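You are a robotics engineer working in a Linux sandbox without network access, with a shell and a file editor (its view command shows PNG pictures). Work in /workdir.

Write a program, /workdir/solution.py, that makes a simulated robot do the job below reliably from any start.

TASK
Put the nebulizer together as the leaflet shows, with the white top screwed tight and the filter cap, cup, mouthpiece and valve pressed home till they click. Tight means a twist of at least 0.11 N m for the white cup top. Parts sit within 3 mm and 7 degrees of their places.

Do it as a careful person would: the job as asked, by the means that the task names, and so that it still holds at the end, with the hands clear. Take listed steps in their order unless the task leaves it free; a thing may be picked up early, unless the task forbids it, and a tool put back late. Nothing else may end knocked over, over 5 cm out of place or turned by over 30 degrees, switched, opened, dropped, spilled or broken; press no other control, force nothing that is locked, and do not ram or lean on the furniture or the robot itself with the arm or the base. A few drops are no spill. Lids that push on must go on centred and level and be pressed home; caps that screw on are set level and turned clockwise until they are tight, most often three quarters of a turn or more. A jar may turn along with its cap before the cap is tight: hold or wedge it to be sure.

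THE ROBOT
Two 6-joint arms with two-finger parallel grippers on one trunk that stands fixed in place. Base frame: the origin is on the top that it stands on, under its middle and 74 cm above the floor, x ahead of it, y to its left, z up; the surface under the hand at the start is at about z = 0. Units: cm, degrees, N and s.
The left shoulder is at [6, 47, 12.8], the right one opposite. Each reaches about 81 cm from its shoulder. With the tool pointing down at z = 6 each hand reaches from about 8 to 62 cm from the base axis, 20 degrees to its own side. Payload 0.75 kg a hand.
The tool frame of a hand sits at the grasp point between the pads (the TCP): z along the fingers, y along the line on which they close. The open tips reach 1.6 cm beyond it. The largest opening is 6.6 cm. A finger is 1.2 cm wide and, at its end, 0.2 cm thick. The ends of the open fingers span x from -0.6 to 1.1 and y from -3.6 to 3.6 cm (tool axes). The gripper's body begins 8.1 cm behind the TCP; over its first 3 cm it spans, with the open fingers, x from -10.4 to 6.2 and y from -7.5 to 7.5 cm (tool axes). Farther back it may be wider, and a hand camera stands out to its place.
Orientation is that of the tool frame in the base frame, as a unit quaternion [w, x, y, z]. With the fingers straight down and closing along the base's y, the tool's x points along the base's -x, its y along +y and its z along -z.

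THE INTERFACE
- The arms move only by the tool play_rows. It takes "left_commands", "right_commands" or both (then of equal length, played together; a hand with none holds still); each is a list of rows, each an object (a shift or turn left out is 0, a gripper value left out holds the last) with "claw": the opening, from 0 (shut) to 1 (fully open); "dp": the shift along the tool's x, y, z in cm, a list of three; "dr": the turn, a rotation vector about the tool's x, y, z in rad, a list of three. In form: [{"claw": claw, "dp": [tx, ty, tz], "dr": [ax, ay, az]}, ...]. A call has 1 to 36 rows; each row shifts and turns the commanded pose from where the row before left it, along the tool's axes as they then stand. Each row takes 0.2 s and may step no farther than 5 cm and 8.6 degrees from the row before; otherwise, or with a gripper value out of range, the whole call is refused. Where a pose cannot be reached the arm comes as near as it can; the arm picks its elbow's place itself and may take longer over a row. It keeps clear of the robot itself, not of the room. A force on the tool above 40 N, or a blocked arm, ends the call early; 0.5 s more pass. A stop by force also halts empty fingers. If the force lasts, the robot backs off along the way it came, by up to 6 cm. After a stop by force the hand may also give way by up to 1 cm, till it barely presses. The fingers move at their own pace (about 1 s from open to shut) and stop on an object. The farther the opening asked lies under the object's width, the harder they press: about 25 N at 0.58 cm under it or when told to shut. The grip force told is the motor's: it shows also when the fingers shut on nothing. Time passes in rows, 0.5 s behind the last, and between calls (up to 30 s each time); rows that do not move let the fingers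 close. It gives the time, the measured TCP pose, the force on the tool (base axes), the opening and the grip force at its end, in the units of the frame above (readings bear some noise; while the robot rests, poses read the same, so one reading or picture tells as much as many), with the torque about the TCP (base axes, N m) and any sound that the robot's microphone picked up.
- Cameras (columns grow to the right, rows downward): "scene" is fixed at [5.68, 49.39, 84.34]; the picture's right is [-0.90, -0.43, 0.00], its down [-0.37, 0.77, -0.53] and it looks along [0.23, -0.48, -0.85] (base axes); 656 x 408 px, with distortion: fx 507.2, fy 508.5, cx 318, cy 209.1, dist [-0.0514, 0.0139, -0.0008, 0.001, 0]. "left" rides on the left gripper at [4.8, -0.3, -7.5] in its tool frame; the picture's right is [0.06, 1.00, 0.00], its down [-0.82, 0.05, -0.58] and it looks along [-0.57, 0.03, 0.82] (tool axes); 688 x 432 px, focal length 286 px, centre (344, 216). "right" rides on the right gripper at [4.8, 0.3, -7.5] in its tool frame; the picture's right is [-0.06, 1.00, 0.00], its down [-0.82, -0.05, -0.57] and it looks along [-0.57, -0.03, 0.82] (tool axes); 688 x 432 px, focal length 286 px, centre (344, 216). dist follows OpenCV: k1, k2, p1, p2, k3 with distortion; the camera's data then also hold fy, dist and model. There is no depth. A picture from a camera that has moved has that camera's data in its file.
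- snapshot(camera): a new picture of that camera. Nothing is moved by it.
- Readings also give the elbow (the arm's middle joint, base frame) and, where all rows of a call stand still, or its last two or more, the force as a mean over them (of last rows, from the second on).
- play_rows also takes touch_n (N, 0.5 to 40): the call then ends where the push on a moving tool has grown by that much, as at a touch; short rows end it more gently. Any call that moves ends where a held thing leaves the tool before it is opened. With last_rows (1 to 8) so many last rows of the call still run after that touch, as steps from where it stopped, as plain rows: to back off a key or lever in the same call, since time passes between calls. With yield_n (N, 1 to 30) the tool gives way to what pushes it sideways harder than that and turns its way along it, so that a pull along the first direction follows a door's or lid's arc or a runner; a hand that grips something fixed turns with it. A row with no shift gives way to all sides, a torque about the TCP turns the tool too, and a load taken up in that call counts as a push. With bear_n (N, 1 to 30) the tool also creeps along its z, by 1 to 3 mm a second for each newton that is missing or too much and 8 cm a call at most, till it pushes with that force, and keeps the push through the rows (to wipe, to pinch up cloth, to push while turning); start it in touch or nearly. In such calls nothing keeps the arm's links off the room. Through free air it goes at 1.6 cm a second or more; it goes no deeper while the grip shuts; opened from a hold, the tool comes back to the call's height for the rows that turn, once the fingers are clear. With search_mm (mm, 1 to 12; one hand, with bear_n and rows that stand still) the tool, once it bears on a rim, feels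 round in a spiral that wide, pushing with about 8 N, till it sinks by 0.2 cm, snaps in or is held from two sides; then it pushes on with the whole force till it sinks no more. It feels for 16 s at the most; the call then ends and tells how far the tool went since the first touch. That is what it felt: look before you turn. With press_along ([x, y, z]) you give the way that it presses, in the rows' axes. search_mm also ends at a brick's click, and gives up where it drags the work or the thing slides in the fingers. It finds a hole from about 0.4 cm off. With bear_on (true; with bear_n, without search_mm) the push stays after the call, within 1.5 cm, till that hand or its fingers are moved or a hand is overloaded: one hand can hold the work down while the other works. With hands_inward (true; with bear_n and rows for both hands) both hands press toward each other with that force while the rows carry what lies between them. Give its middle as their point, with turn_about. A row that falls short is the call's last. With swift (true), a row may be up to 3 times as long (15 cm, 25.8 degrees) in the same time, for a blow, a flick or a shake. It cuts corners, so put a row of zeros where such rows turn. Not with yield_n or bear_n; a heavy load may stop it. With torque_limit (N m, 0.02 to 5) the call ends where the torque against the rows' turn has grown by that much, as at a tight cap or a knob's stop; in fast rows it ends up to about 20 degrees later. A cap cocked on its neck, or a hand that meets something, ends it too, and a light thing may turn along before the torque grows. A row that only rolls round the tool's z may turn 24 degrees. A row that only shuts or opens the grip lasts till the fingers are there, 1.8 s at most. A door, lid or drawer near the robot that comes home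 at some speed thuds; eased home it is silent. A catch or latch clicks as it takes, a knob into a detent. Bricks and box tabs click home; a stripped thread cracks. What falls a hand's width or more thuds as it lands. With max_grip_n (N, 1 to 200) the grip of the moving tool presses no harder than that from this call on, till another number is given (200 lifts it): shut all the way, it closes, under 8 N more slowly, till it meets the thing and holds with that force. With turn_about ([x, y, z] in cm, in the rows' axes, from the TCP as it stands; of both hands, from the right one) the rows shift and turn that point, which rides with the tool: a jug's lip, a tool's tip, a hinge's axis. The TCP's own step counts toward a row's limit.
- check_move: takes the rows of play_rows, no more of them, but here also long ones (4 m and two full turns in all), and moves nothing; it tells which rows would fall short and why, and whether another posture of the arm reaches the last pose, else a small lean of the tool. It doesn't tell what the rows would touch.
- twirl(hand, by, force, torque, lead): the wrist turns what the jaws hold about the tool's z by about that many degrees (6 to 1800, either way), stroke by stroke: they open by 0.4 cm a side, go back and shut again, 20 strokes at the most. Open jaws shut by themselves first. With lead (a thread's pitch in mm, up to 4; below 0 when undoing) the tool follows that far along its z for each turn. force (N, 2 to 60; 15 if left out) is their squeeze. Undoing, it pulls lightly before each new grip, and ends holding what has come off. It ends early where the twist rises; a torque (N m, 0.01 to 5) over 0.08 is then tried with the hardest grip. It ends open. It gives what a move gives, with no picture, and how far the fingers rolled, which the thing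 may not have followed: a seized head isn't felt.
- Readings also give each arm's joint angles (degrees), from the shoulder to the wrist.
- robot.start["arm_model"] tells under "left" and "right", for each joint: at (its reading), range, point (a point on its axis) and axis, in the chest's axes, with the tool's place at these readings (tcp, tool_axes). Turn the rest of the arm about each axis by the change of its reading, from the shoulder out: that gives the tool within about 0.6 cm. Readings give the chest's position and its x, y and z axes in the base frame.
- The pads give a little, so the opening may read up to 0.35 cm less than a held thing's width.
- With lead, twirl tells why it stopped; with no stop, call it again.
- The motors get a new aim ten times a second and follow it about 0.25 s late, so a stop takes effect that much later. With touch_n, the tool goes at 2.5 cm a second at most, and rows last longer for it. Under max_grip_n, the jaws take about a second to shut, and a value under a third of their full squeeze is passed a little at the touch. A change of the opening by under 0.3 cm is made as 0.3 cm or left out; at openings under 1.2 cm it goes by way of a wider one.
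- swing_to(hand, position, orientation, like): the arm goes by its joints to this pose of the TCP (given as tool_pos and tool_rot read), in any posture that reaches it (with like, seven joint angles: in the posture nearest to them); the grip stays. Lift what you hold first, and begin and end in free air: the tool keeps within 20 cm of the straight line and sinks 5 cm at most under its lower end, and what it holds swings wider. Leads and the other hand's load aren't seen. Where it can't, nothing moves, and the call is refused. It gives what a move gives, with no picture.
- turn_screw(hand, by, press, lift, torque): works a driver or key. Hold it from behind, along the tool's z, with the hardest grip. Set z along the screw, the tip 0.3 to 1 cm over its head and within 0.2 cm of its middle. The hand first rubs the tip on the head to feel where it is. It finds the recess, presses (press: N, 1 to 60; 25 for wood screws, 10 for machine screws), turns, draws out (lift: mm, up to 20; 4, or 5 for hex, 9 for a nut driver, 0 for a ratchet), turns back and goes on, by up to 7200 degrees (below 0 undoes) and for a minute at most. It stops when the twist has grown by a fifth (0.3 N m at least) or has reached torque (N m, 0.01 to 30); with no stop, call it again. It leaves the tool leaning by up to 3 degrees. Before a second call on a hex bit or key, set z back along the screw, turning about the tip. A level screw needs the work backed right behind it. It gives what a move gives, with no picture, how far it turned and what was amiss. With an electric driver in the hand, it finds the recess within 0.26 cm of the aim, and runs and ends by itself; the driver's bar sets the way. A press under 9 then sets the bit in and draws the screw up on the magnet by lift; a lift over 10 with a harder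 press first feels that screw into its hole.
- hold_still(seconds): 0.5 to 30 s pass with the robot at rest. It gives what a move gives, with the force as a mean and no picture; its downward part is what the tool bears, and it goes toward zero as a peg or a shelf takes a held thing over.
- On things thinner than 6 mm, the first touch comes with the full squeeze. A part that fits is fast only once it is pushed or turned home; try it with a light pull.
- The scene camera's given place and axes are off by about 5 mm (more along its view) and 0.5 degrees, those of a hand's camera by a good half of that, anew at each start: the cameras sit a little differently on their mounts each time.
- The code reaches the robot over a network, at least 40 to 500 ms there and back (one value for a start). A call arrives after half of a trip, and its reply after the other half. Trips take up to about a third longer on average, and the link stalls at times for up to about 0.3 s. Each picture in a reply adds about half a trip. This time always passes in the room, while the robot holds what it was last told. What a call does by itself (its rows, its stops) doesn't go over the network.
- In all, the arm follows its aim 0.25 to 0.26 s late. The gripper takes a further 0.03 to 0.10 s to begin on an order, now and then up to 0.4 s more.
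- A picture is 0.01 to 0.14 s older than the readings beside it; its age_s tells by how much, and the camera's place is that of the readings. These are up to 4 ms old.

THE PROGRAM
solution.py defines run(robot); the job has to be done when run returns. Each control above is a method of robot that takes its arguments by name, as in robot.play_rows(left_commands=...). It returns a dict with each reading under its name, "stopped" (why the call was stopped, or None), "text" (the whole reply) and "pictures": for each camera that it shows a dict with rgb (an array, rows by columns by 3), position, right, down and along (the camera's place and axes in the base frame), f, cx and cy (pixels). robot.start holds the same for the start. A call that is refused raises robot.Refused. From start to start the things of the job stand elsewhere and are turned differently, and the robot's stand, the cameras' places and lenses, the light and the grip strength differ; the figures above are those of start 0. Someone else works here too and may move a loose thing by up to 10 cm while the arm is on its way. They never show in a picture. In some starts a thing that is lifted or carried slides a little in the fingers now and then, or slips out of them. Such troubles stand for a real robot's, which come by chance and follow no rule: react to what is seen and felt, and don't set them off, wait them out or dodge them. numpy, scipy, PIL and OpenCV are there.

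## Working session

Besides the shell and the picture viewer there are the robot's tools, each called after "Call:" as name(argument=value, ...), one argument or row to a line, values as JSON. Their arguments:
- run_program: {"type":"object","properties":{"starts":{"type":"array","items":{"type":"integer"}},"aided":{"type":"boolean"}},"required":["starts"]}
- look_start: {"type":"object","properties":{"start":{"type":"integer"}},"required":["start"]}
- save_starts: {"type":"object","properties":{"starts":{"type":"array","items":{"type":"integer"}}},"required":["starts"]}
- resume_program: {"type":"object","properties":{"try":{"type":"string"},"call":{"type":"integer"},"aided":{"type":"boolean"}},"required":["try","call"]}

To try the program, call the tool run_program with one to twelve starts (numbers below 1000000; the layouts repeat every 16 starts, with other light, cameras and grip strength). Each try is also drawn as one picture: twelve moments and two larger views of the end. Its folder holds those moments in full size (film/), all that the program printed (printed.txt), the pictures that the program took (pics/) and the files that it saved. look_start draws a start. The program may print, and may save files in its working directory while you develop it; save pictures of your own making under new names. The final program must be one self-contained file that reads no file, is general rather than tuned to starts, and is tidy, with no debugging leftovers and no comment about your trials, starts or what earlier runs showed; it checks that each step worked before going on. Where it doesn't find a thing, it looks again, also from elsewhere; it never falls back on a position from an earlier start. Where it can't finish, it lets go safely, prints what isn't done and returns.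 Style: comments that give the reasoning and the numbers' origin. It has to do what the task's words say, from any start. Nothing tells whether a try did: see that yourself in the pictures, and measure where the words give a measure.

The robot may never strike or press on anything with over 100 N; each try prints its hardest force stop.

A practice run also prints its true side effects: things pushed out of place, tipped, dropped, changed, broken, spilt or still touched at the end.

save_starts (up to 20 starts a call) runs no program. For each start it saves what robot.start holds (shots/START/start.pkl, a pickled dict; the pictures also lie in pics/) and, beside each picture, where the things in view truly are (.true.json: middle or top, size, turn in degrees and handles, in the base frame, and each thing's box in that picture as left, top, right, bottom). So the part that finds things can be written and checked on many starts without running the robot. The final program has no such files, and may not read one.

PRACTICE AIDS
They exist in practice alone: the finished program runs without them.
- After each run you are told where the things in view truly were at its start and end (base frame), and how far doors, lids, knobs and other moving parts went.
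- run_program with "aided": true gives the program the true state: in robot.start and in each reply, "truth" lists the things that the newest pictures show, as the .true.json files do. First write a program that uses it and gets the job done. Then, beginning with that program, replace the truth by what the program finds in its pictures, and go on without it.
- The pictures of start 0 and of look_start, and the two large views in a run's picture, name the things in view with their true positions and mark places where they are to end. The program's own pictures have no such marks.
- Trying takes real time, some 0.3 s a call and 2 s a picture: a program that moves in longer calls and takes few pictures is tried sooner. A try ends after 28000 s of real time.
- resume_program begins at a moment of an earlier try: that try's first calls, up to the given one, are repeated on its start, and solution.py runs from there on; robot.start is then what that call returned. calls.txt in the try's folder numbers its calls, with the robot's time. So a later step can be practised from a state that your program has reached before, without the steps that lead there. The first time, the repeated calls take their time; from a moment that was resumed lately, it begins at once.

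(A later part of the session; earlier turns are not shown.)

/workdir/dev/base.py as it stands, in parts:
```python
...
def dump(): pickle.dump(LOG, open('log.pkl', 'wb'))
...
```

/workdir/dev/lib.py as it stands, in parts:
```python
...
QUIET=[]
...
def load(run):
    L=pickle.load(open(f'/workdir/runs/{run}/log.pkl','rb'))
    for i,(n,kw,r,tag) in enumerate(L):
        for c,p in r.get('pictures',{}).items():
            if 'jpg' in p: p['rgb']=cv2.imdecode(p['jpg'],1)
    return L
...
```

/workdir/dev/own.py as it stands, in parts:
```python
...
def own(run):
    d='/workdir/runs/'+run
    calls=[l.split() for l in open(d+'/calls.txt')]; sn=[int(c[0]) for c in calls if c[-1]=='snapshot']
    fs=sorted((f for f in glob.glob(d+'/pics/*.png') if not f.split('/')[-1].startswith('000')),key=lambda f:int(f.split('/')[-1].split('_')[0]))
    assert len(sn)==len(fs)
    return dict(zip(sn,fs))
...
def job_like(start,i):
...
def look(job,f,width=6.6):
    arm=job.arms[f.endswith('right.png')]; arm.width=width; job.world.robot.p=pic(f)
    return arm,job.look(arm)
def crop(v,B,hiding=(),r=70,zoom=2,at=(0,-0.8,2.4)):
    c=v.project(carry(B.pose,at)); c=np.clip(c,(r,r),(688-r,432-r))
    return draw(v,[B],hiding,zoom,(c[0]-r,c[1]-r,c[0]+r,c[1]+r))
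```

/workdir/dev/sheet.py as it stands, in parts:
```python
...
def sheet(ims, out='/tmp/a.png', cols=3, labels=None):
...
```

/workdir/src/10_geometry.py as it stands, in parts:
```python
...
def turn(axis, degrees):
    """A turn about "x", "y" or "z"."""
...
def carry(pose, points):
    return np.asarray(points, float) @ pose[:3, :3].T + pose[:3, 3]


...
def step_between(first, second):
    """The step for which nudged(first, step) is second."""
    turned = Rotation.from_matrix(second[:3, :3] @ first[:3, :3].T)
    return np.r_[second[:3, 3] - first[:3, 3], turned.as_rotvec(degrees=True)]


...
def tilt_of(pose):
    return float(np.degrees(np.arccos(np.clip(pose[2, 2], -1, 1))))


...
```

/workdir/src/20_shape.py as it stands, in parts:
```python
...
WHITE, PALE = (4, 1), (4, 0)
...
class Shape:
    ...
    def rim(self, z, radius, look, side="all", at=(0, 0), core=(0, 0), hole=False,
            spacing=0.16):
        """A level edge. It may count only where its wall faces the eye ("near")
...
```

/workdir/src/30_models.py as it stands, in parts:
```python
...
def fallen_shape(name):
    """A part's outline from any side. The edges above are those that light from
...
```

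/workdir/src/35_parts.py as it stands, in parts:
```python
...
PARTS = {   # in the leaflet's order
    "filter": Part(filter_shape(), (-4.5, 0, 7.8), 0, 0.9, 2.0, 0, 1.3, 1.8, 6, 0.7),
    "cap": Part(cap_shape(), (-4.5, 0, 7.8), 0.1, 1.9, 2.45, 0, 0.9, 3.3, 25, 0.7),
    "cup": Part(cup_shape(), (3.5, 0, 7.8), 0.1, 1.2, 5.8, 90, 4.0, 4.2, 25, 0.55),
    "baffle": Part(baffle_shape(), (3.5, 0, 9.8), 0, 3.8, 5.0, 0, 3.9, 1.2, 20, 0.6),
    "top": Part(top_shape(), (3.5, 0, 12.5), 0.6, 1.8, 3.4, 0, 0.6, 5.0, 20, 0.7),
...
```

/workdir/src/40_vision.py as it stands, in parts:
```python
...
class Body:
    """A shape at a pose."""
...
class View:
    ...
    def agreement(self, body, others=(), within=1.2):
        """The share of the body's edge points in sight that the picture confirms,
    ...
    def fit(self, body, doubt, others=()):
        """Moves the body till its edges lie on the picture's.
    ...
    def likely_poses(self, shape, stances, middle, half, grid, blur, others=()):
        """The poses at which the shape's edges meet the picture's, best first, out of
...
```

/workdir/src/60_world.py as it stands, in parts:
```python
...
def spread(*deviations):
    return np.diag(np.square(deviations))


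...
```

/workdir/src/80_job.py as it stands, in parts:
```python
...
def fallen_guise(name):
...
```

View /tmp/a.png

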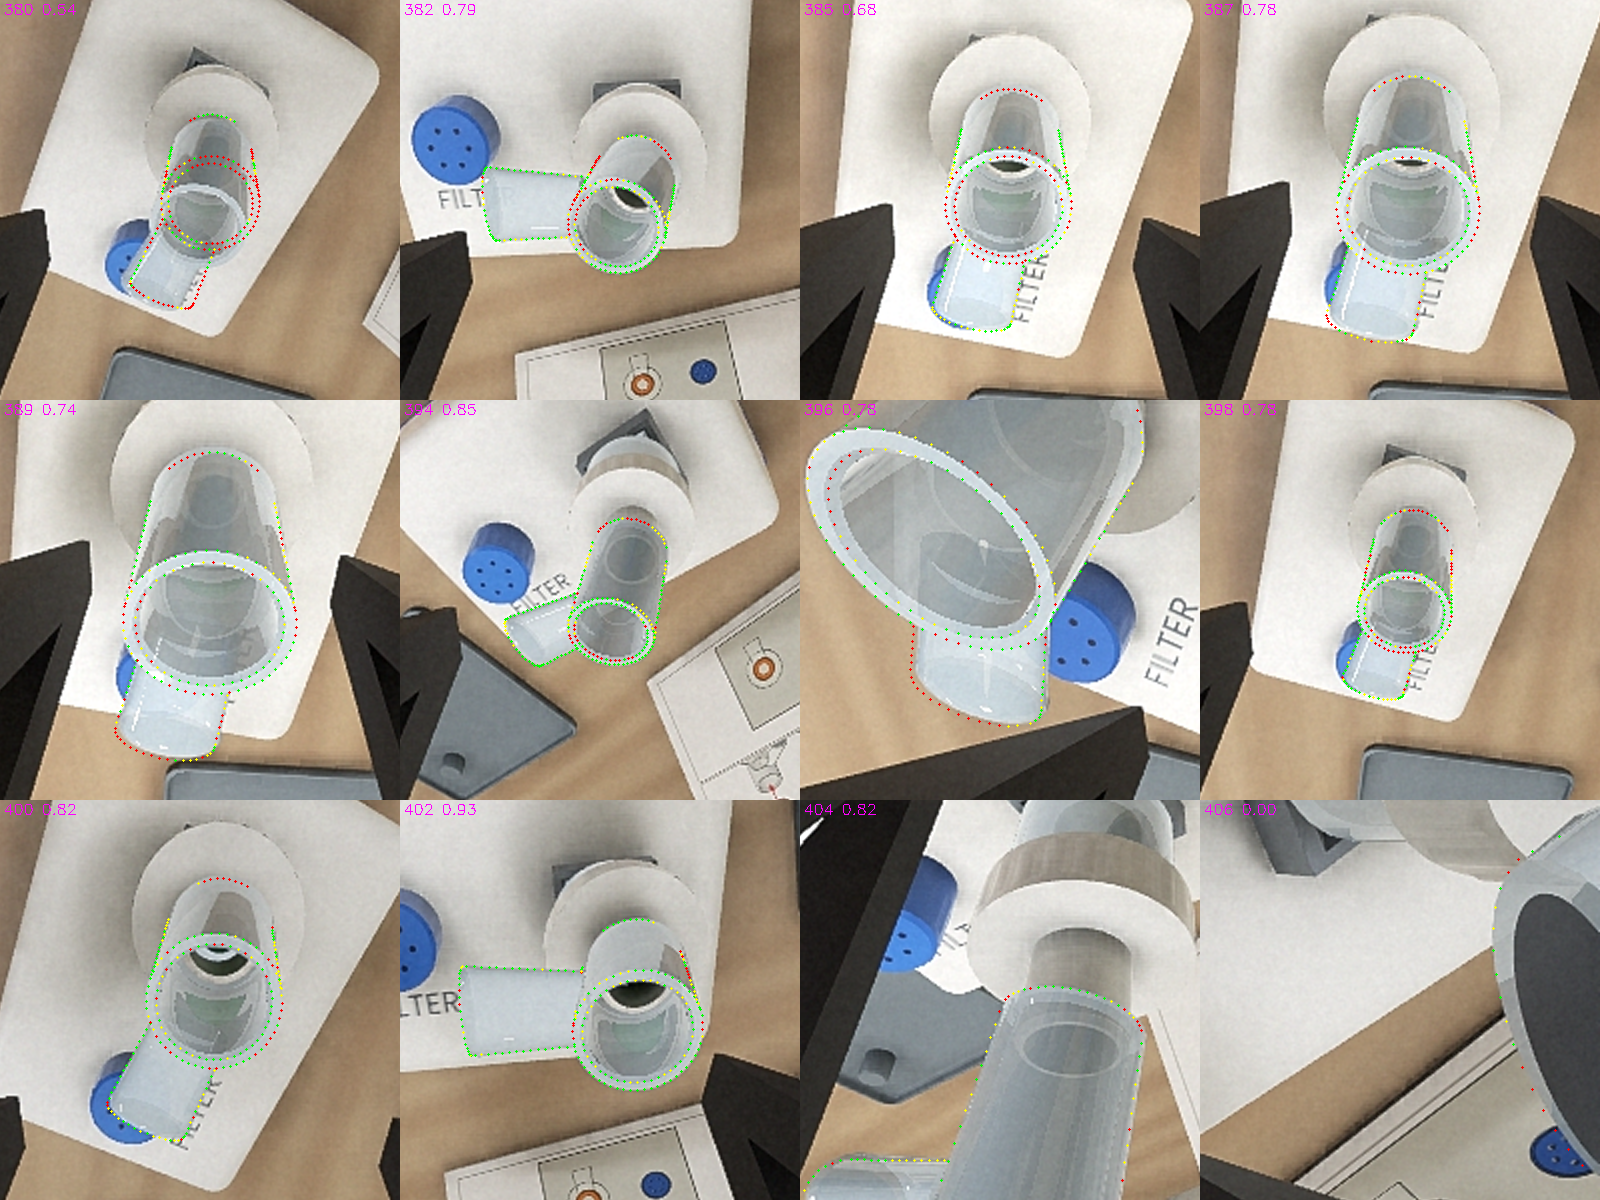

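```bash
cd /workdir/runs && for r in 017_start41 022_start161 022_start169 024_start169 024_start57 025_start65 025_start73 028_start209; do echo "=== $r"; awk '/== fit mouthpiece 0/,/== fit valve/' $r/log.txt | grep -E " in |rest|EST|off|push|lined|TROUBLE|shut" | awk '/shut/{n++} n>=1' | cut -c1-170 | head -${N:-22}; done
```

```text
=== 017_start41
[386]    shut 2.71 23.1
[403]    lined [ 0.09 -0.05 -0.03  0.08  0.07  0.1 ]
[404]    in 1.2 [ 0.1  -0.08  0.05 -0.02  0.02  0.02] [10.2, 18.9, 4.3]
[405]    in 0.9 [ 0.07 -0.04  0.33  0.14 -0.3   0.  ] [9.4, 18.5, 6.7]
[406]    in 0.6 [-0.    0.02  0.28  0.3  -0.33 -0.12] [5.5, 9.9, 5.1]
[408]    rest [-0.12 -0.15  1.07  1.78 -1.16 -0.75]
[412]    EST mouthpiece [37.45  5.77 15.06] yaw -45.2 tilt 2.8 TRUE [36.0, 4.6, 17.4] yaw -45.0 tilt 8 z [14.8, 20.1]
[412]    off mouthpiece [ 0.05 -0.07  1.11] 2.7 44.3
[417]    EST mouthpiece [37.31  5.47 15.04] yaw -48.1 tilt 0.2 TRUE [36.0, 4.6, 17.4] yaw -45.0 tilt 8 z [14.8, 20.1]
[426]    EST mouthpiece [37.31  5.44 15.02] yaw -47.8 tilt 0.7 TRUE [36.0, 4.6, 17.4] yaw -45.0 tilt 8 z [14.8, 20.1]
[427]    shut 2.77 22.5
[444]    lined [-0.04  0.12 -0.08  0.32  0.3   0.25]
[445]    in 1.0 [ 0.01 -0.03 -0.07  0.   -0.09  0.29] [5.7, -9.4, 6.5]
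[446]    in 0.5 [-0.01 -0.07  0.18 -0.06  0.03  0.07] [7.2, -12.4, 8.4]
[447]    in 0.0 [-0.03 -0.04  0.52 -0.35 -0.27  0.07] [7.7, -14.6, 10.8]
[447]    push [0. 0. 0.] 3.4 None 2.71
[448]    push [ 0.01  0.   -0.26] 5.2 [8.45, -14.11, 9.79] 2.71
[449]    push [-0.07  0.11 -0.35] 8.5 [1.67, -2.2, 3.71] 2.71
[450]    push [-0.12  0.09 -0.44] 10.5 [6.4, -8.25, 8.66] 2.71
[451]    push [-0.11  0.12 -0.56] 11.9 [7.64, -9.3, 11.94] 2.71
[452]    push [-0.11  0.12 -0.56] 13.9 [2.03, 1.12, 6.42] 2.71
[454]    rest [-0.19  0.19  0.18 -2.68 -2.42  0.  ]
=== 022_start161
[397]    shut 2.7 22.7
[412]    lined [-0.03  0.02 -0.05  0.16 -0.04  0.08]
[413]    in 1.2 [-0.    0.05 -0.14 -0.02 -0.16  0.12] [8.3, 15.5, 4.1]
[414]    in 0.9 [ 0.01  0.03  0.12  0.11 -0.04 -0.07] [6.4, 13.4, 1.1]
[415]    in 0.6 [ 0.01 -0.01  0.36  0.54 -0.05 -0.  ] [10.0, 18.8, 5.8]
[417]    rest [-0.01  0.01  0.98 -1.12  0.15  0.07]
[421]    EST mouthpiece [33.75 11.01 15.3 ] yaw -13.4 tilt 1.0 TRUE [33.0, 9.8, 17.6] yaw -13.0 tilt 2 z [15.3, 20.0]
[421]    off mouthpiece [ 0.06 -0.01  1.34] 1.0 -89.4
[426]    EST mouthpiece [33.73 10.98 15.32] yaw -15.5 tilt 1.0 TRUE [33.0, 9.8, 17.6] yaw -13.0 tilt 2 z [15.3, 20.0]
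[435]    EST mouthpiece [33.73 10.94 15.35] yaw -14.1 tilt 1.1 TRUE [33.0, 9.8, 17.6] yaw -13.0 tilt 2 z [15.3, 20.0]
[436]    shut 2.7 22.6
[451]    lined [ 0.05 -0.01 -0.09 -0.12 -0.11 -0.07]
[452]    in 1.0 [0.01 0.02 0.14 0.   0.11 0.23] [10.2, -12.0, 4.9]
[453]    in 0.5 [-0.04  0.03  0.39 -0.35 -0.22 -0.03] [8.4, -11.4, 5.2]
[454]    in 0.0 [-0.05  0.    0.5  -0.24 -0.34 -0.29] [3.1, -4.6, 8.4]
[454]    push [0. 0. 0.] 4.5 None 2.7
[455]    push [-0.01 -0.01 -0.19] 6.3 [-0.48, 0.22, 5.97] 2.7
[456]    push [-0.03  0.01 -0.33] 8.6 [1.5, -3.05, 10.11] 2.7
[457]    push [-0.02  0.05 -0.51] 10.5 [5.11, -7.48, 16.59] 2.7
[458]    push [-0.02  0.06 -0.53] 13.6 [3.91, -5.55, 17.12] 2.7
[460]    rest [-0.07  0.04 -0.   -0.68 -1.11 -0.54]
[460]    push [0. 0. 0.] 0.0 None 2.7
=== 022_start169
[367]    shut 2.69 22.9
[384]    lined [ 0.04  0.08 -0.3  -0.15 -0.03  0.2 ]
[385]    in 1.2 [ 0.04  0.13  0.34  0.5  -0.22  0.15] [11.2, 19.4, 10.4]
[386]    in 0.9 [ 0.03  0.11  0.54  0.77 -0.48  0.15] [6.6, 12.7, 4.6]
[387]    in 0.6 [ 0.07  0.1   0.37  0.67 -0.53  0.08] [3.8, 6.3, 6.4]
[389]    rest [ 0.13  0.21  0.92 -3.05  2.1  -1.01]
[393]    EST mouthpiece [37.73  6.07 15.  ] yaw -43.6 tilt 0.0 TRUE [36.5, 5.1, 17.6] yaw -44.0 tilt 4 z [15.2, 20.1]
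[393]    off mouthpiece [ 0.   -0.    1.05] 0.0 44.0
[398]    EST mouthpiece [37.73  6.08 15.26] yaw -43.3 tilt 3.6 TRUE [36.5, 5.1, 17.6] yaw -44.0 tilt 4 z [15.2, 20.1]
[407]    EST mouthpiece [37.73  6.07 15.25] yaw -43.5 tilt 3.8 TRUE [36.5, 5.1, 17.6] yaw -44.0 tilt 4 z [15.2, 20.1]
[408]    shut 2.7 23.1
[425]    lined [-0.   -0.15  0.26 -0.55 -0.37  0.1 ]
[426]    in 1.0 [ 0.01 -0.32  0.53 -1.14 -0.49 -0.03] [-1.3, 1.1, 7.4]
[427]    in 0.5 [ 0.01 -0.33  1.03 -1.37 -1.27 -0.15] [0.8, -1.8, 9.8]
[427]    push [0. 0. 0.] 5.7 None 2.7
[428]    push [-0.04  0.02  0.01] 9.4 [-1.75, 4.46, 9.02] 2.7
[429]    push [-0.06  0.05  0.01] 13.0 [-2.98, 7.1, 8.29] 2.7
[431]    rest [-0.07 -0.34  1.68 -1.5  -0.87 -0.7 ]
[431] TROUBLE the mouthpiece does not go in
[447]    lined [-0.11  0.    0.19 -0.05  0.12 -0.08]
[448]    in 1.0 [ 0.04  0.04  0.38 -0.13 -0.2   0.1 ] [3.5, -4.4, 5.9]
[449]    in 0.5 [ 0.03  0.01  0.31 -0.19 -0.39  0.27] [5.1, -7.6, 11.2]
=== 024_start169
[361]    shut 2.7 22.5
[378]    lined [-0.03  0.08  0.05  0.2  -0.11 -0.01]
[379]    in 1.2 [-0.05 -0.    0.02  0.05 -0.09  0.05] [9.9, 17.9, 3.1]
[380]    in 0.9 [-0.    0.03  0.03  0.15 -0.04  0.05] [-1.2, -2.5, -5.3]
[381]    in 0.6 [ 0.    0.03  0.33  0.52 -0.25  0.08] [10.5, 19.3, 7.8]
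[383]    rest [ 0.01  0.02  0.89 -0.78  0.77 -0.49]
[387]    EST mouthpiece [37.53  6.27 15.12] yaw -42.5 tilt 2.9 TRUE [36.5, 5.1, 17.6] yaw -42.0 tilt 1 z [15.2, 19.9]
[387]    off mouthpiece [-0.   -0.02  1.16] 2.9 44.6
[392]    EST mouthpiece [37.5   6.23 15.17] yaw -42.6 tilt 2.6 TRUE [36.5, 5.1, 17.6] yaw -42.0 tilt 1 z [15.2, 19.9]
[401]    EST mouthpiece [37.52  6.24 15.21] yaw -42.7 tilt 2.0 TRUE [36.5, 5.1, 17.6] yaw -42.0 tilt 1 z [15.2, 19.9]
[402]    shut 2.7 22.5
[419]    lined [ 0.07 -0.05  0.2  -0.34 -0.17  0.17]
[420]    in 1.0 [ 0.3  -0.19  0.48 -0.47 -0.84  0.22] [5.3, -8.6, 12.6]
[421]    in 0.5 [ 0.29 -0.17  0.97 -1.06 -1.25 -0.19] [6.8, -10.6, 11.0]
[421]    push [0. 0. 0.] 5.2 None 2.7
[422]    push [-0.01  0.06 -0.  ] 8.9 [8.96, -10.76, 13.56] 2.7
[423]    push [-0.27  0.24 -0.55] 9.7 [11.2, -11.41, 15.06] 2.7
[424]    push [-0.34  0.24 -0.66] 9.1 [2.48, -0.67, 8.36] 2.69
[425]    push [-0.32  0.22 -0.66] 9.1 [-4.83, 8.55, 4.8] 2.69
[426]    push [-0.15 -0.05 -0.65] 8.1 [-3.02, 4.51, 6.16] 2.69
[427]    push [-0.11 -0.09 -0.67] 10.0 [-1.03, 2.35, 8.2] 2.69
[428]    push [-0.12 -0.08 -1.12] 9.6 [-2.08, 5.2, 4.93] 2.69
=== 024_start57
[439]    shut 2.7 27.0
[456]    lined [-0.05  0.09  0.13  0.11 -0.11 -0.04]
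[457]    in 1.2 [-0.04  0.12  0.37  0.22 -0.05 -0.06] [12.3, 21.2, 6.9]
[458]    in 0.9 [-0.03  0.11  0.31  0.17 -0.2  -0.15] [12.6, 22.6, 7.7]
[459]    in 0.6 [ 0.04  0.07  0.29  0.17 -0.23 -0.03] [12.9, 22.5, 7.9]
[461]    rest [ 0.04  0.06  0.88  0.07  0.14 -0.15]
[465]    EST mouthpiece [37.54  6.52 15.16] yaw -42.8 tilt 2.3 TRUE [36.4, 5.4, 17.6] yaw -43.0 tilt 0 z [15.3, 19.9]
[465]    off mouthpiece [ 0.03 -0.05  1.21] 2.3 45.2
[470]    EST mouthpiece [37.52  6.47 15.21] yaw -42.9 tilt 1.9 TRUE [36.4, 5.4, 17.6] yaw -43.0 tilt 0 z [15.3, 19.9]
[479]    EST mouthpiece [37.53  6.46 15.18] yaw -43.1 tilt 2.1 TRUE [36.4, 5.4, 17.6] yaw -43.0 tilt 0 z [15.3, 19.9]
[480]    shut 2.7 26.7
[494]    lined [-0.04 -0.02  0.28 -0.35 -0.01 -0.29]
[495]    in 1.0 [ 0.07 -0.1   0.41 -0.74 -0.21 -0.31] [2.0, -2.9, 4.9]
[496]    in 0.5 [ 0.09 -0.    0.26 -0.38 -0.15 -0.33] [4.2, -6.5, 11.2]
[497]    in 0.0 [ 0.1  -0.01  0.48 -0.53 -0.23 -0.2 ] [1.9, -2.5, 10.2]
[497]    push [0. 0. 0.] 3.0 None 2.7
[498]    push [-0.03  0.02 -0.25] 4.9 [0.61, 1.27, 6.75] 2.7
[499]    push [-0.03  0.05 -0.32] 7.9 [-0.44, 4.52, 7.78] 2.7
[500]    push [-0.03  0.06 -0.37] 10.9 [6.32, -4.17, 15.2] 2.7
[501]    push [-0.04  0.09 -0.57] 13.0 [9.61, -8.25, 22.67] 2.7
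[503]    rest [ 0.23  0.02 -0.28  0.01  4.08  0.03]
[503]    push [0. 0. 0.] -0.2 None 2.7
=== 025_start65
[420]    shut 2.69 23.0
[434]    lined [ 0.03  0.03 -0.6  -0.14  0.04 -0.53]
[435]    in 1.2 [-0.02  0.02 -0.26 -0.05  0.16 -0.17] [2.2, 5.9, -1.1]
[436]    in 0.9 [-0.03  0.01  0.05 -0.05  0.16 -0.17] [6.4, 14.0, 3.4]
[437]    in 0.6 [-0.01  0.04  0.28  0.11  0.23  0.05] [9.8, 20.6, 8.8]
[439]    rest [ 0.03 -0.02  0.89  0.06  0.29 -0.23]
[443]    EST mouthpiece [33.89 11.75 15.15] yaw -13.6 tilt 2.2 TRUE [32.9, 10.6, 17.6] yaw -13.0 tilt 1 z [15.3, 19.9]
[443]    off mouthpiece [ 0.01 -0.05  1.18] 2.2 -90.3
[448]    EST mouthpiece [33.87 11.74 15.15] yaw -9.6 tilt 2.1 TRUE [32.9, 10.6, 17.6] yaw -13.0 tilt 1 z [15.3, 19.9]
[451] TROUBLE the mouthpiece is not as it was seen
[460]    EST mouthpiece [33.58 11.93 15.32] yaw -11.1 tilt 4.4 TRUE [32.9, 10.6, 17.6] yaw -13.0 tilt 1 z [15.3, 19.9]
[460]    off mouthpiece [0.1  0.32 1.35] 4.4 -88.1
[464]    EST mouthpiece [33.57 11.91 15.31] yaw -11.2 tilt 4.4 TRUE [32.9, 10.6, 17.6] yaw -13.0 tilt 1 z [15.3, 19.9]
[473]    EST mouthpiece [33.59 11.89 15.36] yaw -11.7 tilt 4.1 TRUE [32.9, 10.6, 17.6] yaw -13.0 tilt 1 z [15.3, 19.9]
[474]    shut 2.77 22.5
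[491]    lined [-0.04  0.02  0.07 -0.12 -0.07  0.23]
[492]    in 1.0 [-0.04 -0.01  0.27 -0.33  0.08  0.18] [0.5, -3.6, 5.2]
[493]    in 0.5 [-0.   -0.07  0.31 -0.35 -0.03 -0.08] [5.2, -5.9, 10.7]
[494]    in 0.0 [ 0.05 -0.06  0.35 -0.36 -0.15 -0.11] [4.9, -5.9, 10.3]
[494]    push [0. 0. 0.] 3.1 None 2.77
[495]    push [0. 0. 0.] 6.6 [-0.27, 0.64, 6.39] 2.77
[496]    push [-0.02  0.06 -0.2 ] 8.4 [3.81, -4.7, 11.27] 2.73
=== 025_start73
[395]    shut 2.71 22.4
[412]    lined [ 0.13 -0.02  0.09  0.21 -0.21 -0.23]
[413]    in 1.2 [ 0.08 -0.02  0.13  0.18 -0.25 -0.05] [11.8, 21.2, 6.3]
[414]    in 0.9 [-0.    0.    0.06  0.22 -0.14  0.1 ] [-1.2, -3.1, -7.5]
[415]    in 0.6 [ 0.03 -0.01  0.16  0.37 -0.43  0.01] [9.4, 16.3, 9.9]
[417]    rest [ 0.08  0.08  0.71 -0.46  0.64 -0.55]
[421]    EST mouthpiece [37.4   6.27 14.98] yaw -43.1 tilt 2.3 TRUE [36.3, 5.1, 17.4] yaw -44.0 tilt 1 z [15.2, 19.7]
[421]    off mouthpiece [-0.01 -0.04  1.03] 2.4 44.9
[426]    EST mouthpiece [37.38  6.22 15.03] yaw -43.2 tilt 2.0 TRUE [36.3, 5.1, 17.4] yaw -44.0 tilt 1 z [15.2, 19.7]
[435]    EST mouthpiece [37.41  6.21 15.09] yaw -43.8 tilt 1.5 TRUE [36.3, 5.1, 17.4] yaw -44.0 tilt 1 z [15.2, 19.7]
[436]    shut 2.71 22.2
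[450]    lined [ 0.05  0.02  0.22 -0.09 -0.29  0.02]
[451]    in 1.0 [-0.06 -0.   -0.01 -0.1  -0.15  0.22] [-1.8, 4.4, -1.8]
[452]    in 0.5 [-0.06 -0.01  0.16 -0.1  -0.06 -0.34] [5.4, -8.0, 8.9]
[453]    in 0.0 [-0.04 -0.05  0.28 -0.1  -0.38  0.04] [3.0, -7.3, 8.3]
[453]    push [0. 0. 0.] 1.8 None 2.69
[454]    push [-0.04  0.04 -0.3 ] 3.6 [6.14, -8.87, 10.54] 2.69
[455]    push [-0.04  0.07 -0.34] 6.7 [4.59, -3.63, 10.33] 2.69
[456]    push [-0.07  0.11 -0.41] 9.6 [6.0, -4.61, 14.29] 2.69
[457]    push [-0.07  0.12 -0.42] 12.1 [6.28, -3.41, 16.3] 2.69
[459]    rest [-0.09  0.08 -0.2  -0.87  0.16 -0.02]
[459]    push [0. 0. 0.] -0.5 None 2.69
=== 028_start209
[375]    shut 2.7 26.3
[389]    lined [-0.03  0.02 -0.05 -0.02  0.11  0.28]
[390]    in 1.2 [-0.03 -0.05  0.01  0.11 -0.04 -0.08] [11.5, 21.0, 4.7]
[391]    in 0.9 [-0.05 -0.03 -0.08  0.16 -0.13 -0.02] [8.2, 15.2, 8.7]
[392]    in 0.6 [-0.05 -0.03  0.22  0.16 -0.13 -0.02] [-2.9, -4.7, -0.1]
[394]    rest [ 0.02 -0.    0.86 -0.87  0.17  0.05]
[398]    EST mouthpiece [33.94 11.44 15.19] yaw -13.1 tilt 1.0 TRUE [33.2, 10.2, 17.5] yaw -13.0 tilt 1 z [15.2, 19.8]
[398]    off mouthpiece [ 0.07 -0.02  1.23] 1.0 -90.0
[403]    EST mouthpiece [33.92 11.42 15.22] yaw -13.3 tilt 1.1 TRUE [33.2, 10.2, 17.5] yaw -13.0 tilt 1 z [15.2, 19.8]
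[412]    EST mouthpiece [33.9  11.39 15.25] yaw -13.7 tilt 1.2 TRUE [33.2, 10.2, 17.5] yaw -13.0 tilt 1 z [15.2, 19.8]
[413]    shut 2.7 26.3
[430]    lined [-0.02 -0.01  0.07 -0.04  0.02 -0.04]
[431]    in 1.0 [ 0.05 -0.03  0.1  -0.15 -0.09  0.01] [1.5, -1.9, 5.4]
[432]    in 0.5 [ 0.06 -0.05  0.16 -0.15 -0.09 -0.02] [2.2, -4.0, 10.2]
[433]    in 0.0 [ 0.04 -0.03  0.22 -0.15 -0.09 -0.05] [2.7, -2.6, 9.5]
[433]    push [0. 0. 0.] 1.9 None 2.67
[434]    push [ 0.01 -0.02 -0.13] 4.2 [1.1, -1.33, 10.72] 2.67
[435]    push [ 0.    0.   -0.25] 6.6 [6.56, -7.79, 17.94] 2.67
[436]    push [-0.01  0.   -0.25] 10.1 [2.77, -2.73, 16.38] 2.67
[437]    push [-0.02  0.02 -0.3 ] 13.2 [4.68, -5.77, 19.5] 2.67
[439]    rest [ 0.08 -0.04 -0.06  0.19  1.08 -0.72]
[439]    push [0. 0. 0.] 0.3 None 2.67
```

```bash
cd /workdir && cat runs/030_start219/printed.txt; head -3 runs/030_start219/calls.txt; for d in runs/02[2458]_*; do echo -n "$d $(( ${d##*start} % 16 )) "; grep -m1 "== fit mouthpiece 0" $d/log.txt || echo; done
```

```text
right None None None
   nebulizer compressor [27.4, 4.3, 4.6] -16.0 0 [0.0, 9.1]
   white cup top [30.8, 3.3, 14.2] -101.0 0 [12.5, 15.9]
   clear mouthpiece [29.6, -25.3, 2.7] -83.0 1 [0.4, 4.9]
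left None None None
   nebulizer compressor [27.4, 4.3, 4.6] -16.0 0 [0.0, 9.1]
   white cup top [30.8, 3.3, 14.2] -101.0 0 [12.5, 15.9]
   clear mouthpiece [29.6, -25.3, 2.7] -83.0 1 [0.4, 4.9]
['stopped', 'text', 'clock', 'left_tool_pos', 'left_tool_rot', 'left_force', 'left_mean force', 'left_torque', 'left_width', 'left_gripper_force', 'left_joint angles', 'left_elbow', 'right_tool_pos', 'right_tool_rot', 'right_force', 'right_mean force', 'right_torque', 'right_width', 'right_gripper_force', 'right_joint angles', 'right_elbow', "right joints allow a turn about the tool's z of", 'chest position', 'chest axes', 'stops so far', 'truth', 'pictures', 'arm_model'] []
1 5.2 s play_rows
2 9.0 s play_rows
3 9.3 s snapshot
runs/022_start102 6 [362] == fit mouthpiece 0
runs/022_start108 12 [365] == fit mouthpiece 0
runs/022_start116 4 [355] == fit mouthpiece 0
runs/022_start118 6 [378] == fit mouthpiece 0
runs/022_start143 15 [381] == fit mouthpiece 0
runs/022_start148 4 [376] == fit mouthpiece 0
runs/022_start149 5 [385] == fit mouthpiece 0
runs/022_start161 1 [382] == fit mouthpiece 0
runs/022_start167 7 [357] == fit mouthpiece 0
runs/022_start169 9 [352] == fit mouthpiece 0
runs/022_start179 3 [347] == fit mouthpiece 0
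runs/022_start26 10 [439] == fit mouthpiece 0
runs/024_start169 9 [346] == fit mouthpiece 0
runs/024_start40 8 [406] == fit mouthpiece 0
runs/024_start51 3 [376] == fit mouthpiece 0
runs/024_start56 8 [355] == fit mouthpiece 0
runs/024_start57 9 [424] == fit mouthpiece 0
runs/024_start58 10 [439] == fit mouthpiece 0
runs/024_start60 12 [351] == fit mouthpiece 0
runs/024_start63 15 [352] == fit mouthpiece 0
runs/025_start65 1 [405] == fit mouthpiece 0
runs/025_start66 2 [356] == fit mouthpiece 0
runs/025_start69 5 [357] == fit mouthpiece 0
runs/025_start73 9 [380] == fit mouthpiece 0
runs/025_start75 11 [396] == fit mouthpiece 0
runs/025_start77 13 [357] == fit mouthpiece 0
runs/025_start78 14 [371] == fit mouthpiece 0
runs/025_start79 15 [393] == fit mouthpiece 0
runs/028_start209 1 [360] == fit mouthpiece 0
runs/028_start210 2 [376] == fit mouthpiece 0
runs/028_start219 11 [424] == fit mouthpiece 0
```

```bash
cd /workdir/dev && cat > w4.py <<'EOF'
"""reference poses of the lying mouthpiece from several views"""
from own import *
QUIET.append(1)
GR={'A':(210,[395,397,399,401,403,405],(30.6,-30.5)),'B':(210,[432,430,434],(33,-35.6)),'C':(210,[461,463,465],(31.1,14.7)),'D':(210,[489,491,493],(31,14.6)),'E':(210,[521,519,523,525],(31.9,14.7)),
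    'F':(210,[553,549,551,555,557],(32,14.7)),'G':(219,[533,531,535,549],(33.6,-23.8)),'H':(209,[432,430,434],None),'I':(209,[461,459,463],None),'J':(209,[507,503,505,509],None),'K':(209,[533,531,535],None)}
out={}; ims=[]; lab=[]; jobs={}
for g,(st,cs,xy) in GR.items():
    O=own(f'027_start{st}'); job=jobs.setdefault(st,None) or job_like(st,350); jobs[st]=job; job.things.pop('mouthpiece',None)
    cs=[c for c in cs if c in O]; vs=[look(job,O[c])[1] for c in cs]; v=vs[0]
    ray=v.pose[:3,:3]@(0,-0.32,1); pt=v.pose[:3,3]-ray*(v.pose[2,3]-1.5)/ray[2]
    gu=fallen_guise('mouthpiece'); stances=gu.stances+[turn('z',y) for y in range(0,360,15)]; res=[]
    for P in v.likely_poses(gu.shape,stances,(*pt[:2],.25),4,.3,2.5)[:12]:
        b=Body(gu.shape,P)
        for s in (1.5,1,.7,.5,.3,.2):
            for w in vs: w.fit(b,spread(.3,.3,.3,7,7,7)*s*s)
        res.append((np.mean([w.agreement(b)[0] for w in vs]),b))
    s,b=max(res,key=lambda r:r[0]); out[g]=(st,cs,b.pose); print(g,cs,round(s,2),b.pose[:3,3],round(tilt_of(b.pose)),flush=True)
    for c,w in list(zip(cs,vs))[:3]: ims.append(crop(w,b,r=60)); lab.append(f'{g} {c} {w.agreement(b)[0]:.2f}')
pickle.dump(out,open('keep/mouth_truth.pkl','wb')); sheet(ims,cols=6,labels=lab)
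EOF
python3 w4.py
```

```text
A [395, 397, 399, 401, 403, 405] 0.84 [ 30.52 -30.48   5.22] 163
B [432, 430, 434] 0.95 [ 33.06 -35.65   1.67] 64
C [461, 463, 465] 0.8 [31.19 14.75  1.2 ] 39
D [489, 491, 493] 0.89 [31.03 14.59  1.31] 38
E [521, 519, 523, 525] 0.74 [31.91 14.7   1.29] 39
F [553, 549, 551, 555, 557] 0.78 [31.79 14.74  1.31] 39
G [533, 531, 535, 549] 0.89 [ 33.55 -23.86   2.71] 57
H [432, 430, 434] 0.93 [19.95 25.67  4.79] 162
I [461, 459, 463] 0.87 [26.86 30.58  1.76] 90
J [507, 503, 505] 0.83 [32.99 30.83  1.29] 40
K [533, 531, 535] 0.9 [31.98 30.16  0.38] 0
```

View /tmp/a.png

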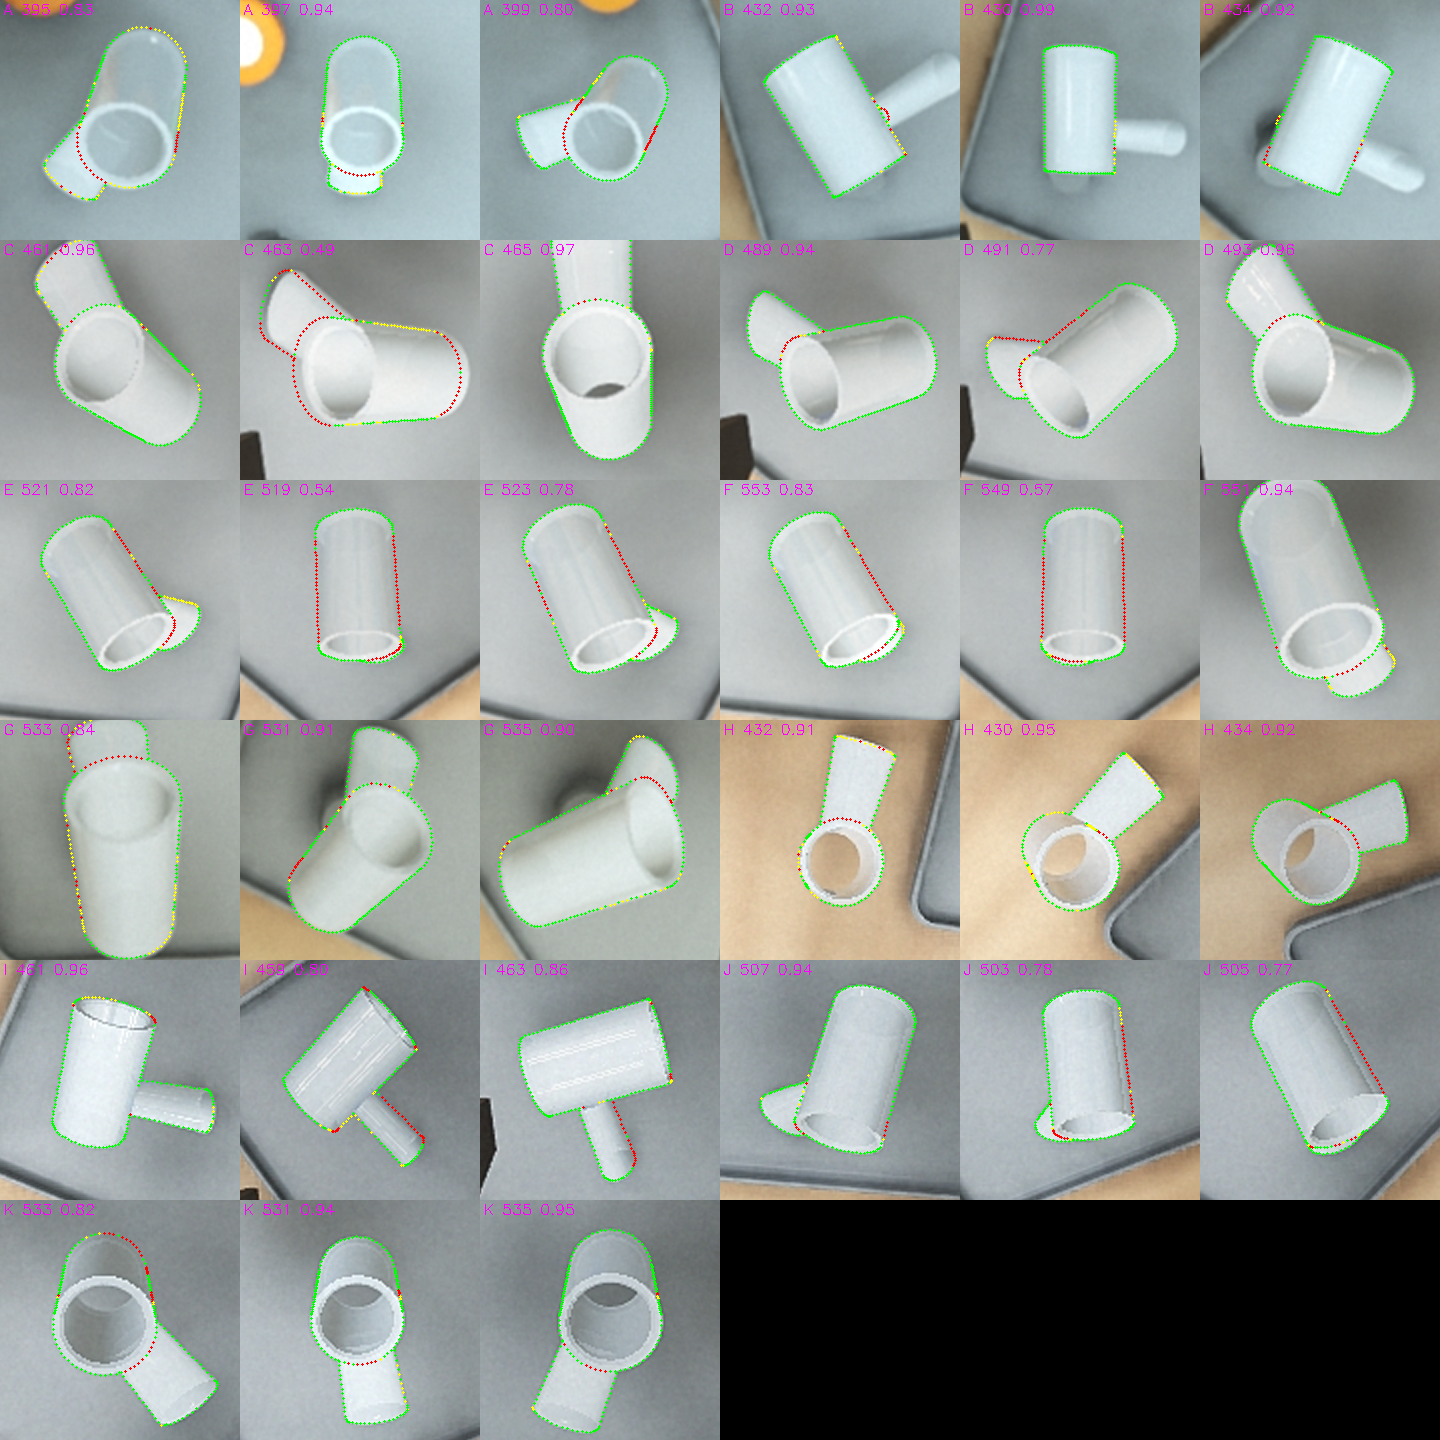

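```bash
cd /workdir/dev && cat > w5.py <<'EOF'
"""shares of several models at the reference poses, and rank in the coarse search"""
from own import *
import lib
QUIET.append(1)
TR=pickle.load(open('keep/mouth_truth.pkl','rb')); jobs={}
def both(look,crease):
    s=fallen_shape('mouthpiece')
    for e in (0,4.5): s.rim(e,1.215,look,hole=True,spacing=crease)
    return s
MOD={'fallen':fallen_shape('mouthpiece'),'std':PARTS['mouthpiece'].shape,'boreW':both(WHITE,.16),'boreP':both(PALE,.16),'boreP.3':both(PALE,.3)}
print(list(MOD))
for g,(st,cs,P) in TR.items():
    if g in 'BK' or g not in sys.argv[1]: continue
    O=own(f'027_start{st}'); job=jobs.get(st) or job_like(st,350); jobs[st]=job; job.things.pop('mouthpiece',None)
    for c in cs:
        arm,v=look(job,O[c]); b=Body(MOD['fallen'],P); v.fit(b,spread(.15,.15,.1,1,1,1)); ranks=[]
        gu=fallen_guise('mouthpiece'); mid=carry(P,(0,0,2.25))
        for m in ('fallen','boreP'):
            C=v.likely_poses(MOD[m],gu.stances,(mid[0]+1,mid[1]+1,.25),6,.3,2.5,job.things.values())
            ok=[i for i,Q in enumerate(C) if np.linalg.norm(carry(Q,(0,0,2.25))-mid)<1.2 and np.linalg.norm(step_between(P,Q)[3:])<25]
            ranks.append(ok[:2])
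        print(g,c,[round(float(v.agreement(Body(s,b.pose))[0]),2) for s in MOD.values()],ranks,flush=True)
EOF
(python3 w5.py ACDE > /tmp/1.txt & python3 w5.py FGHIJ > /tmp/2.txt; wait); cat /tmp/1.txt /tmp/2.txt
```

```text
['fallen', 'std', 'boreW', 'boreP', 'boreP.3']
A 395 [0.89, 0.99, 0.79, 0.79, 0.82] [[0, 3], [0, 1]]
A 397 [0.93, 1.0, 0.83, 0.83, 0.87] [[0, 9], [13, 30]]
A 399 [0.8, 0.83, 0.74, 0.74, 0.77] [[7, 51], [27, 56]]
A 401 [0.74, 0.84, 0.67, 0.67, 0.7] [[135, 152], [141, 154]]
A 403 [0.87, 0.94, 0.8, 0.8, 0.82] [[119, 124], [182, 253]]
A 405 [0.84, 0.88, 0.75, 0.75, 0.78] [[65, 89], [60, 77]]
C 461 [0.98, 0.78, 0.83, 0.91, 0.94] [[0, 4], [0, 2]]
C 463 [0.96, 0.77, 0.82, 0.9, 0.92] [[0, 4], [0, 2]]
C 465 [0.98, 0.8, 0.87, 0.94, 0.95] [[0, 5], [0, 7]]
D 489 [0.94, 0.79, 0.83, 0.84, 0.87] [[0, 2], [0, 2]]
D 491 [0.82, 0.69, 0.7, 0.72, 0.76] [[0, 16], [0, 12]]
D 493 [0.96, 0.87, 0.88, 0.91, 0.92] [[0, 1], [0, 2]]
E 521 [0.83, 0.74, 0.75, 0.76, 0.78] [[0, 5], [0, 1]]
E 519 [0.55, 0.62, 0.52, 0.54, 0.55] [[6, 19], [8, 15]]
E 523 [0.76, 0.71, 0.69, 0.71, 0.73] [[0, 16], [1, 5]]
E 525 [0.83, 0.76, 0.73, 0.73, 0.77] [[0, 2], [0, 1]]
['fallen', 'std', 'boreW', 'boreP', 'boreP.3']
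F 553 [0.83, 0.82, 0.79, 0.79, 0.81] [[0, 1], [0, 1]]
F 549 [0.59, 0.64, 0.54, 0.56, 0.56] [[3, 10], [1, 9]]
F 551 [0.95, 0.85, 0.85, 0.85, 0.88] [[0, 2], [0, 1]]
F 555 [0.66, 0.7, 0.61, 0.63, 0.64] [[0, 4], [0, 5]]
F 557 [0.88, 0.79, 0.79, 0.82, 0.82] [[0, 1], [0, 1]]
G 533 [0.93, 0.73, 0.77, 0.87, 0.9] [[], []]
G 531 [0.88, 0.73, 0.74, 0.81, 0.84] [[], []]
G 535 [0.91, 0.7, 0.75, 0.85, 0.87] [[], []]
G 549 [0.9, 0.7, 0.74, 0.83, 0.86] [[], []]
H 432 [0.95, 0.85, 0.86, 0.86, 0.89] [[0, 1], [0, 1]]
H 430 [0.94, 0.79, 0.87, 0.87, 0.9] [[0, 10], [0, 3]]
H 434 [0.92, 0.95, 0.85, 0.86, 0.89] [[0, 2], [0, 1]]
I 461 [0.96, 1.0, 0.81, 0.95, 0.95] [[0, 6], [0, 7]]
I 459 [0.82, 0.82, 0.72, 0.84, 0.83] [[0, 4], [0, 1]]
I 463 [0.87, 0.85, 0.76, 0.85, 0.87] [[0, 3], [0, 4]]
J 507 [0.93, 0.78, 0.79, 0.84, 0.87] [[3, 9], [4, 10]]
J 503 [0.79, 0.7, 0.68, 0.75, 0.77] [[7, 20], [2, 11]]
J 505 [0.75, 0.67, 0.64, 0.66, 0.69] [[2, 15], [1, 21]]
```

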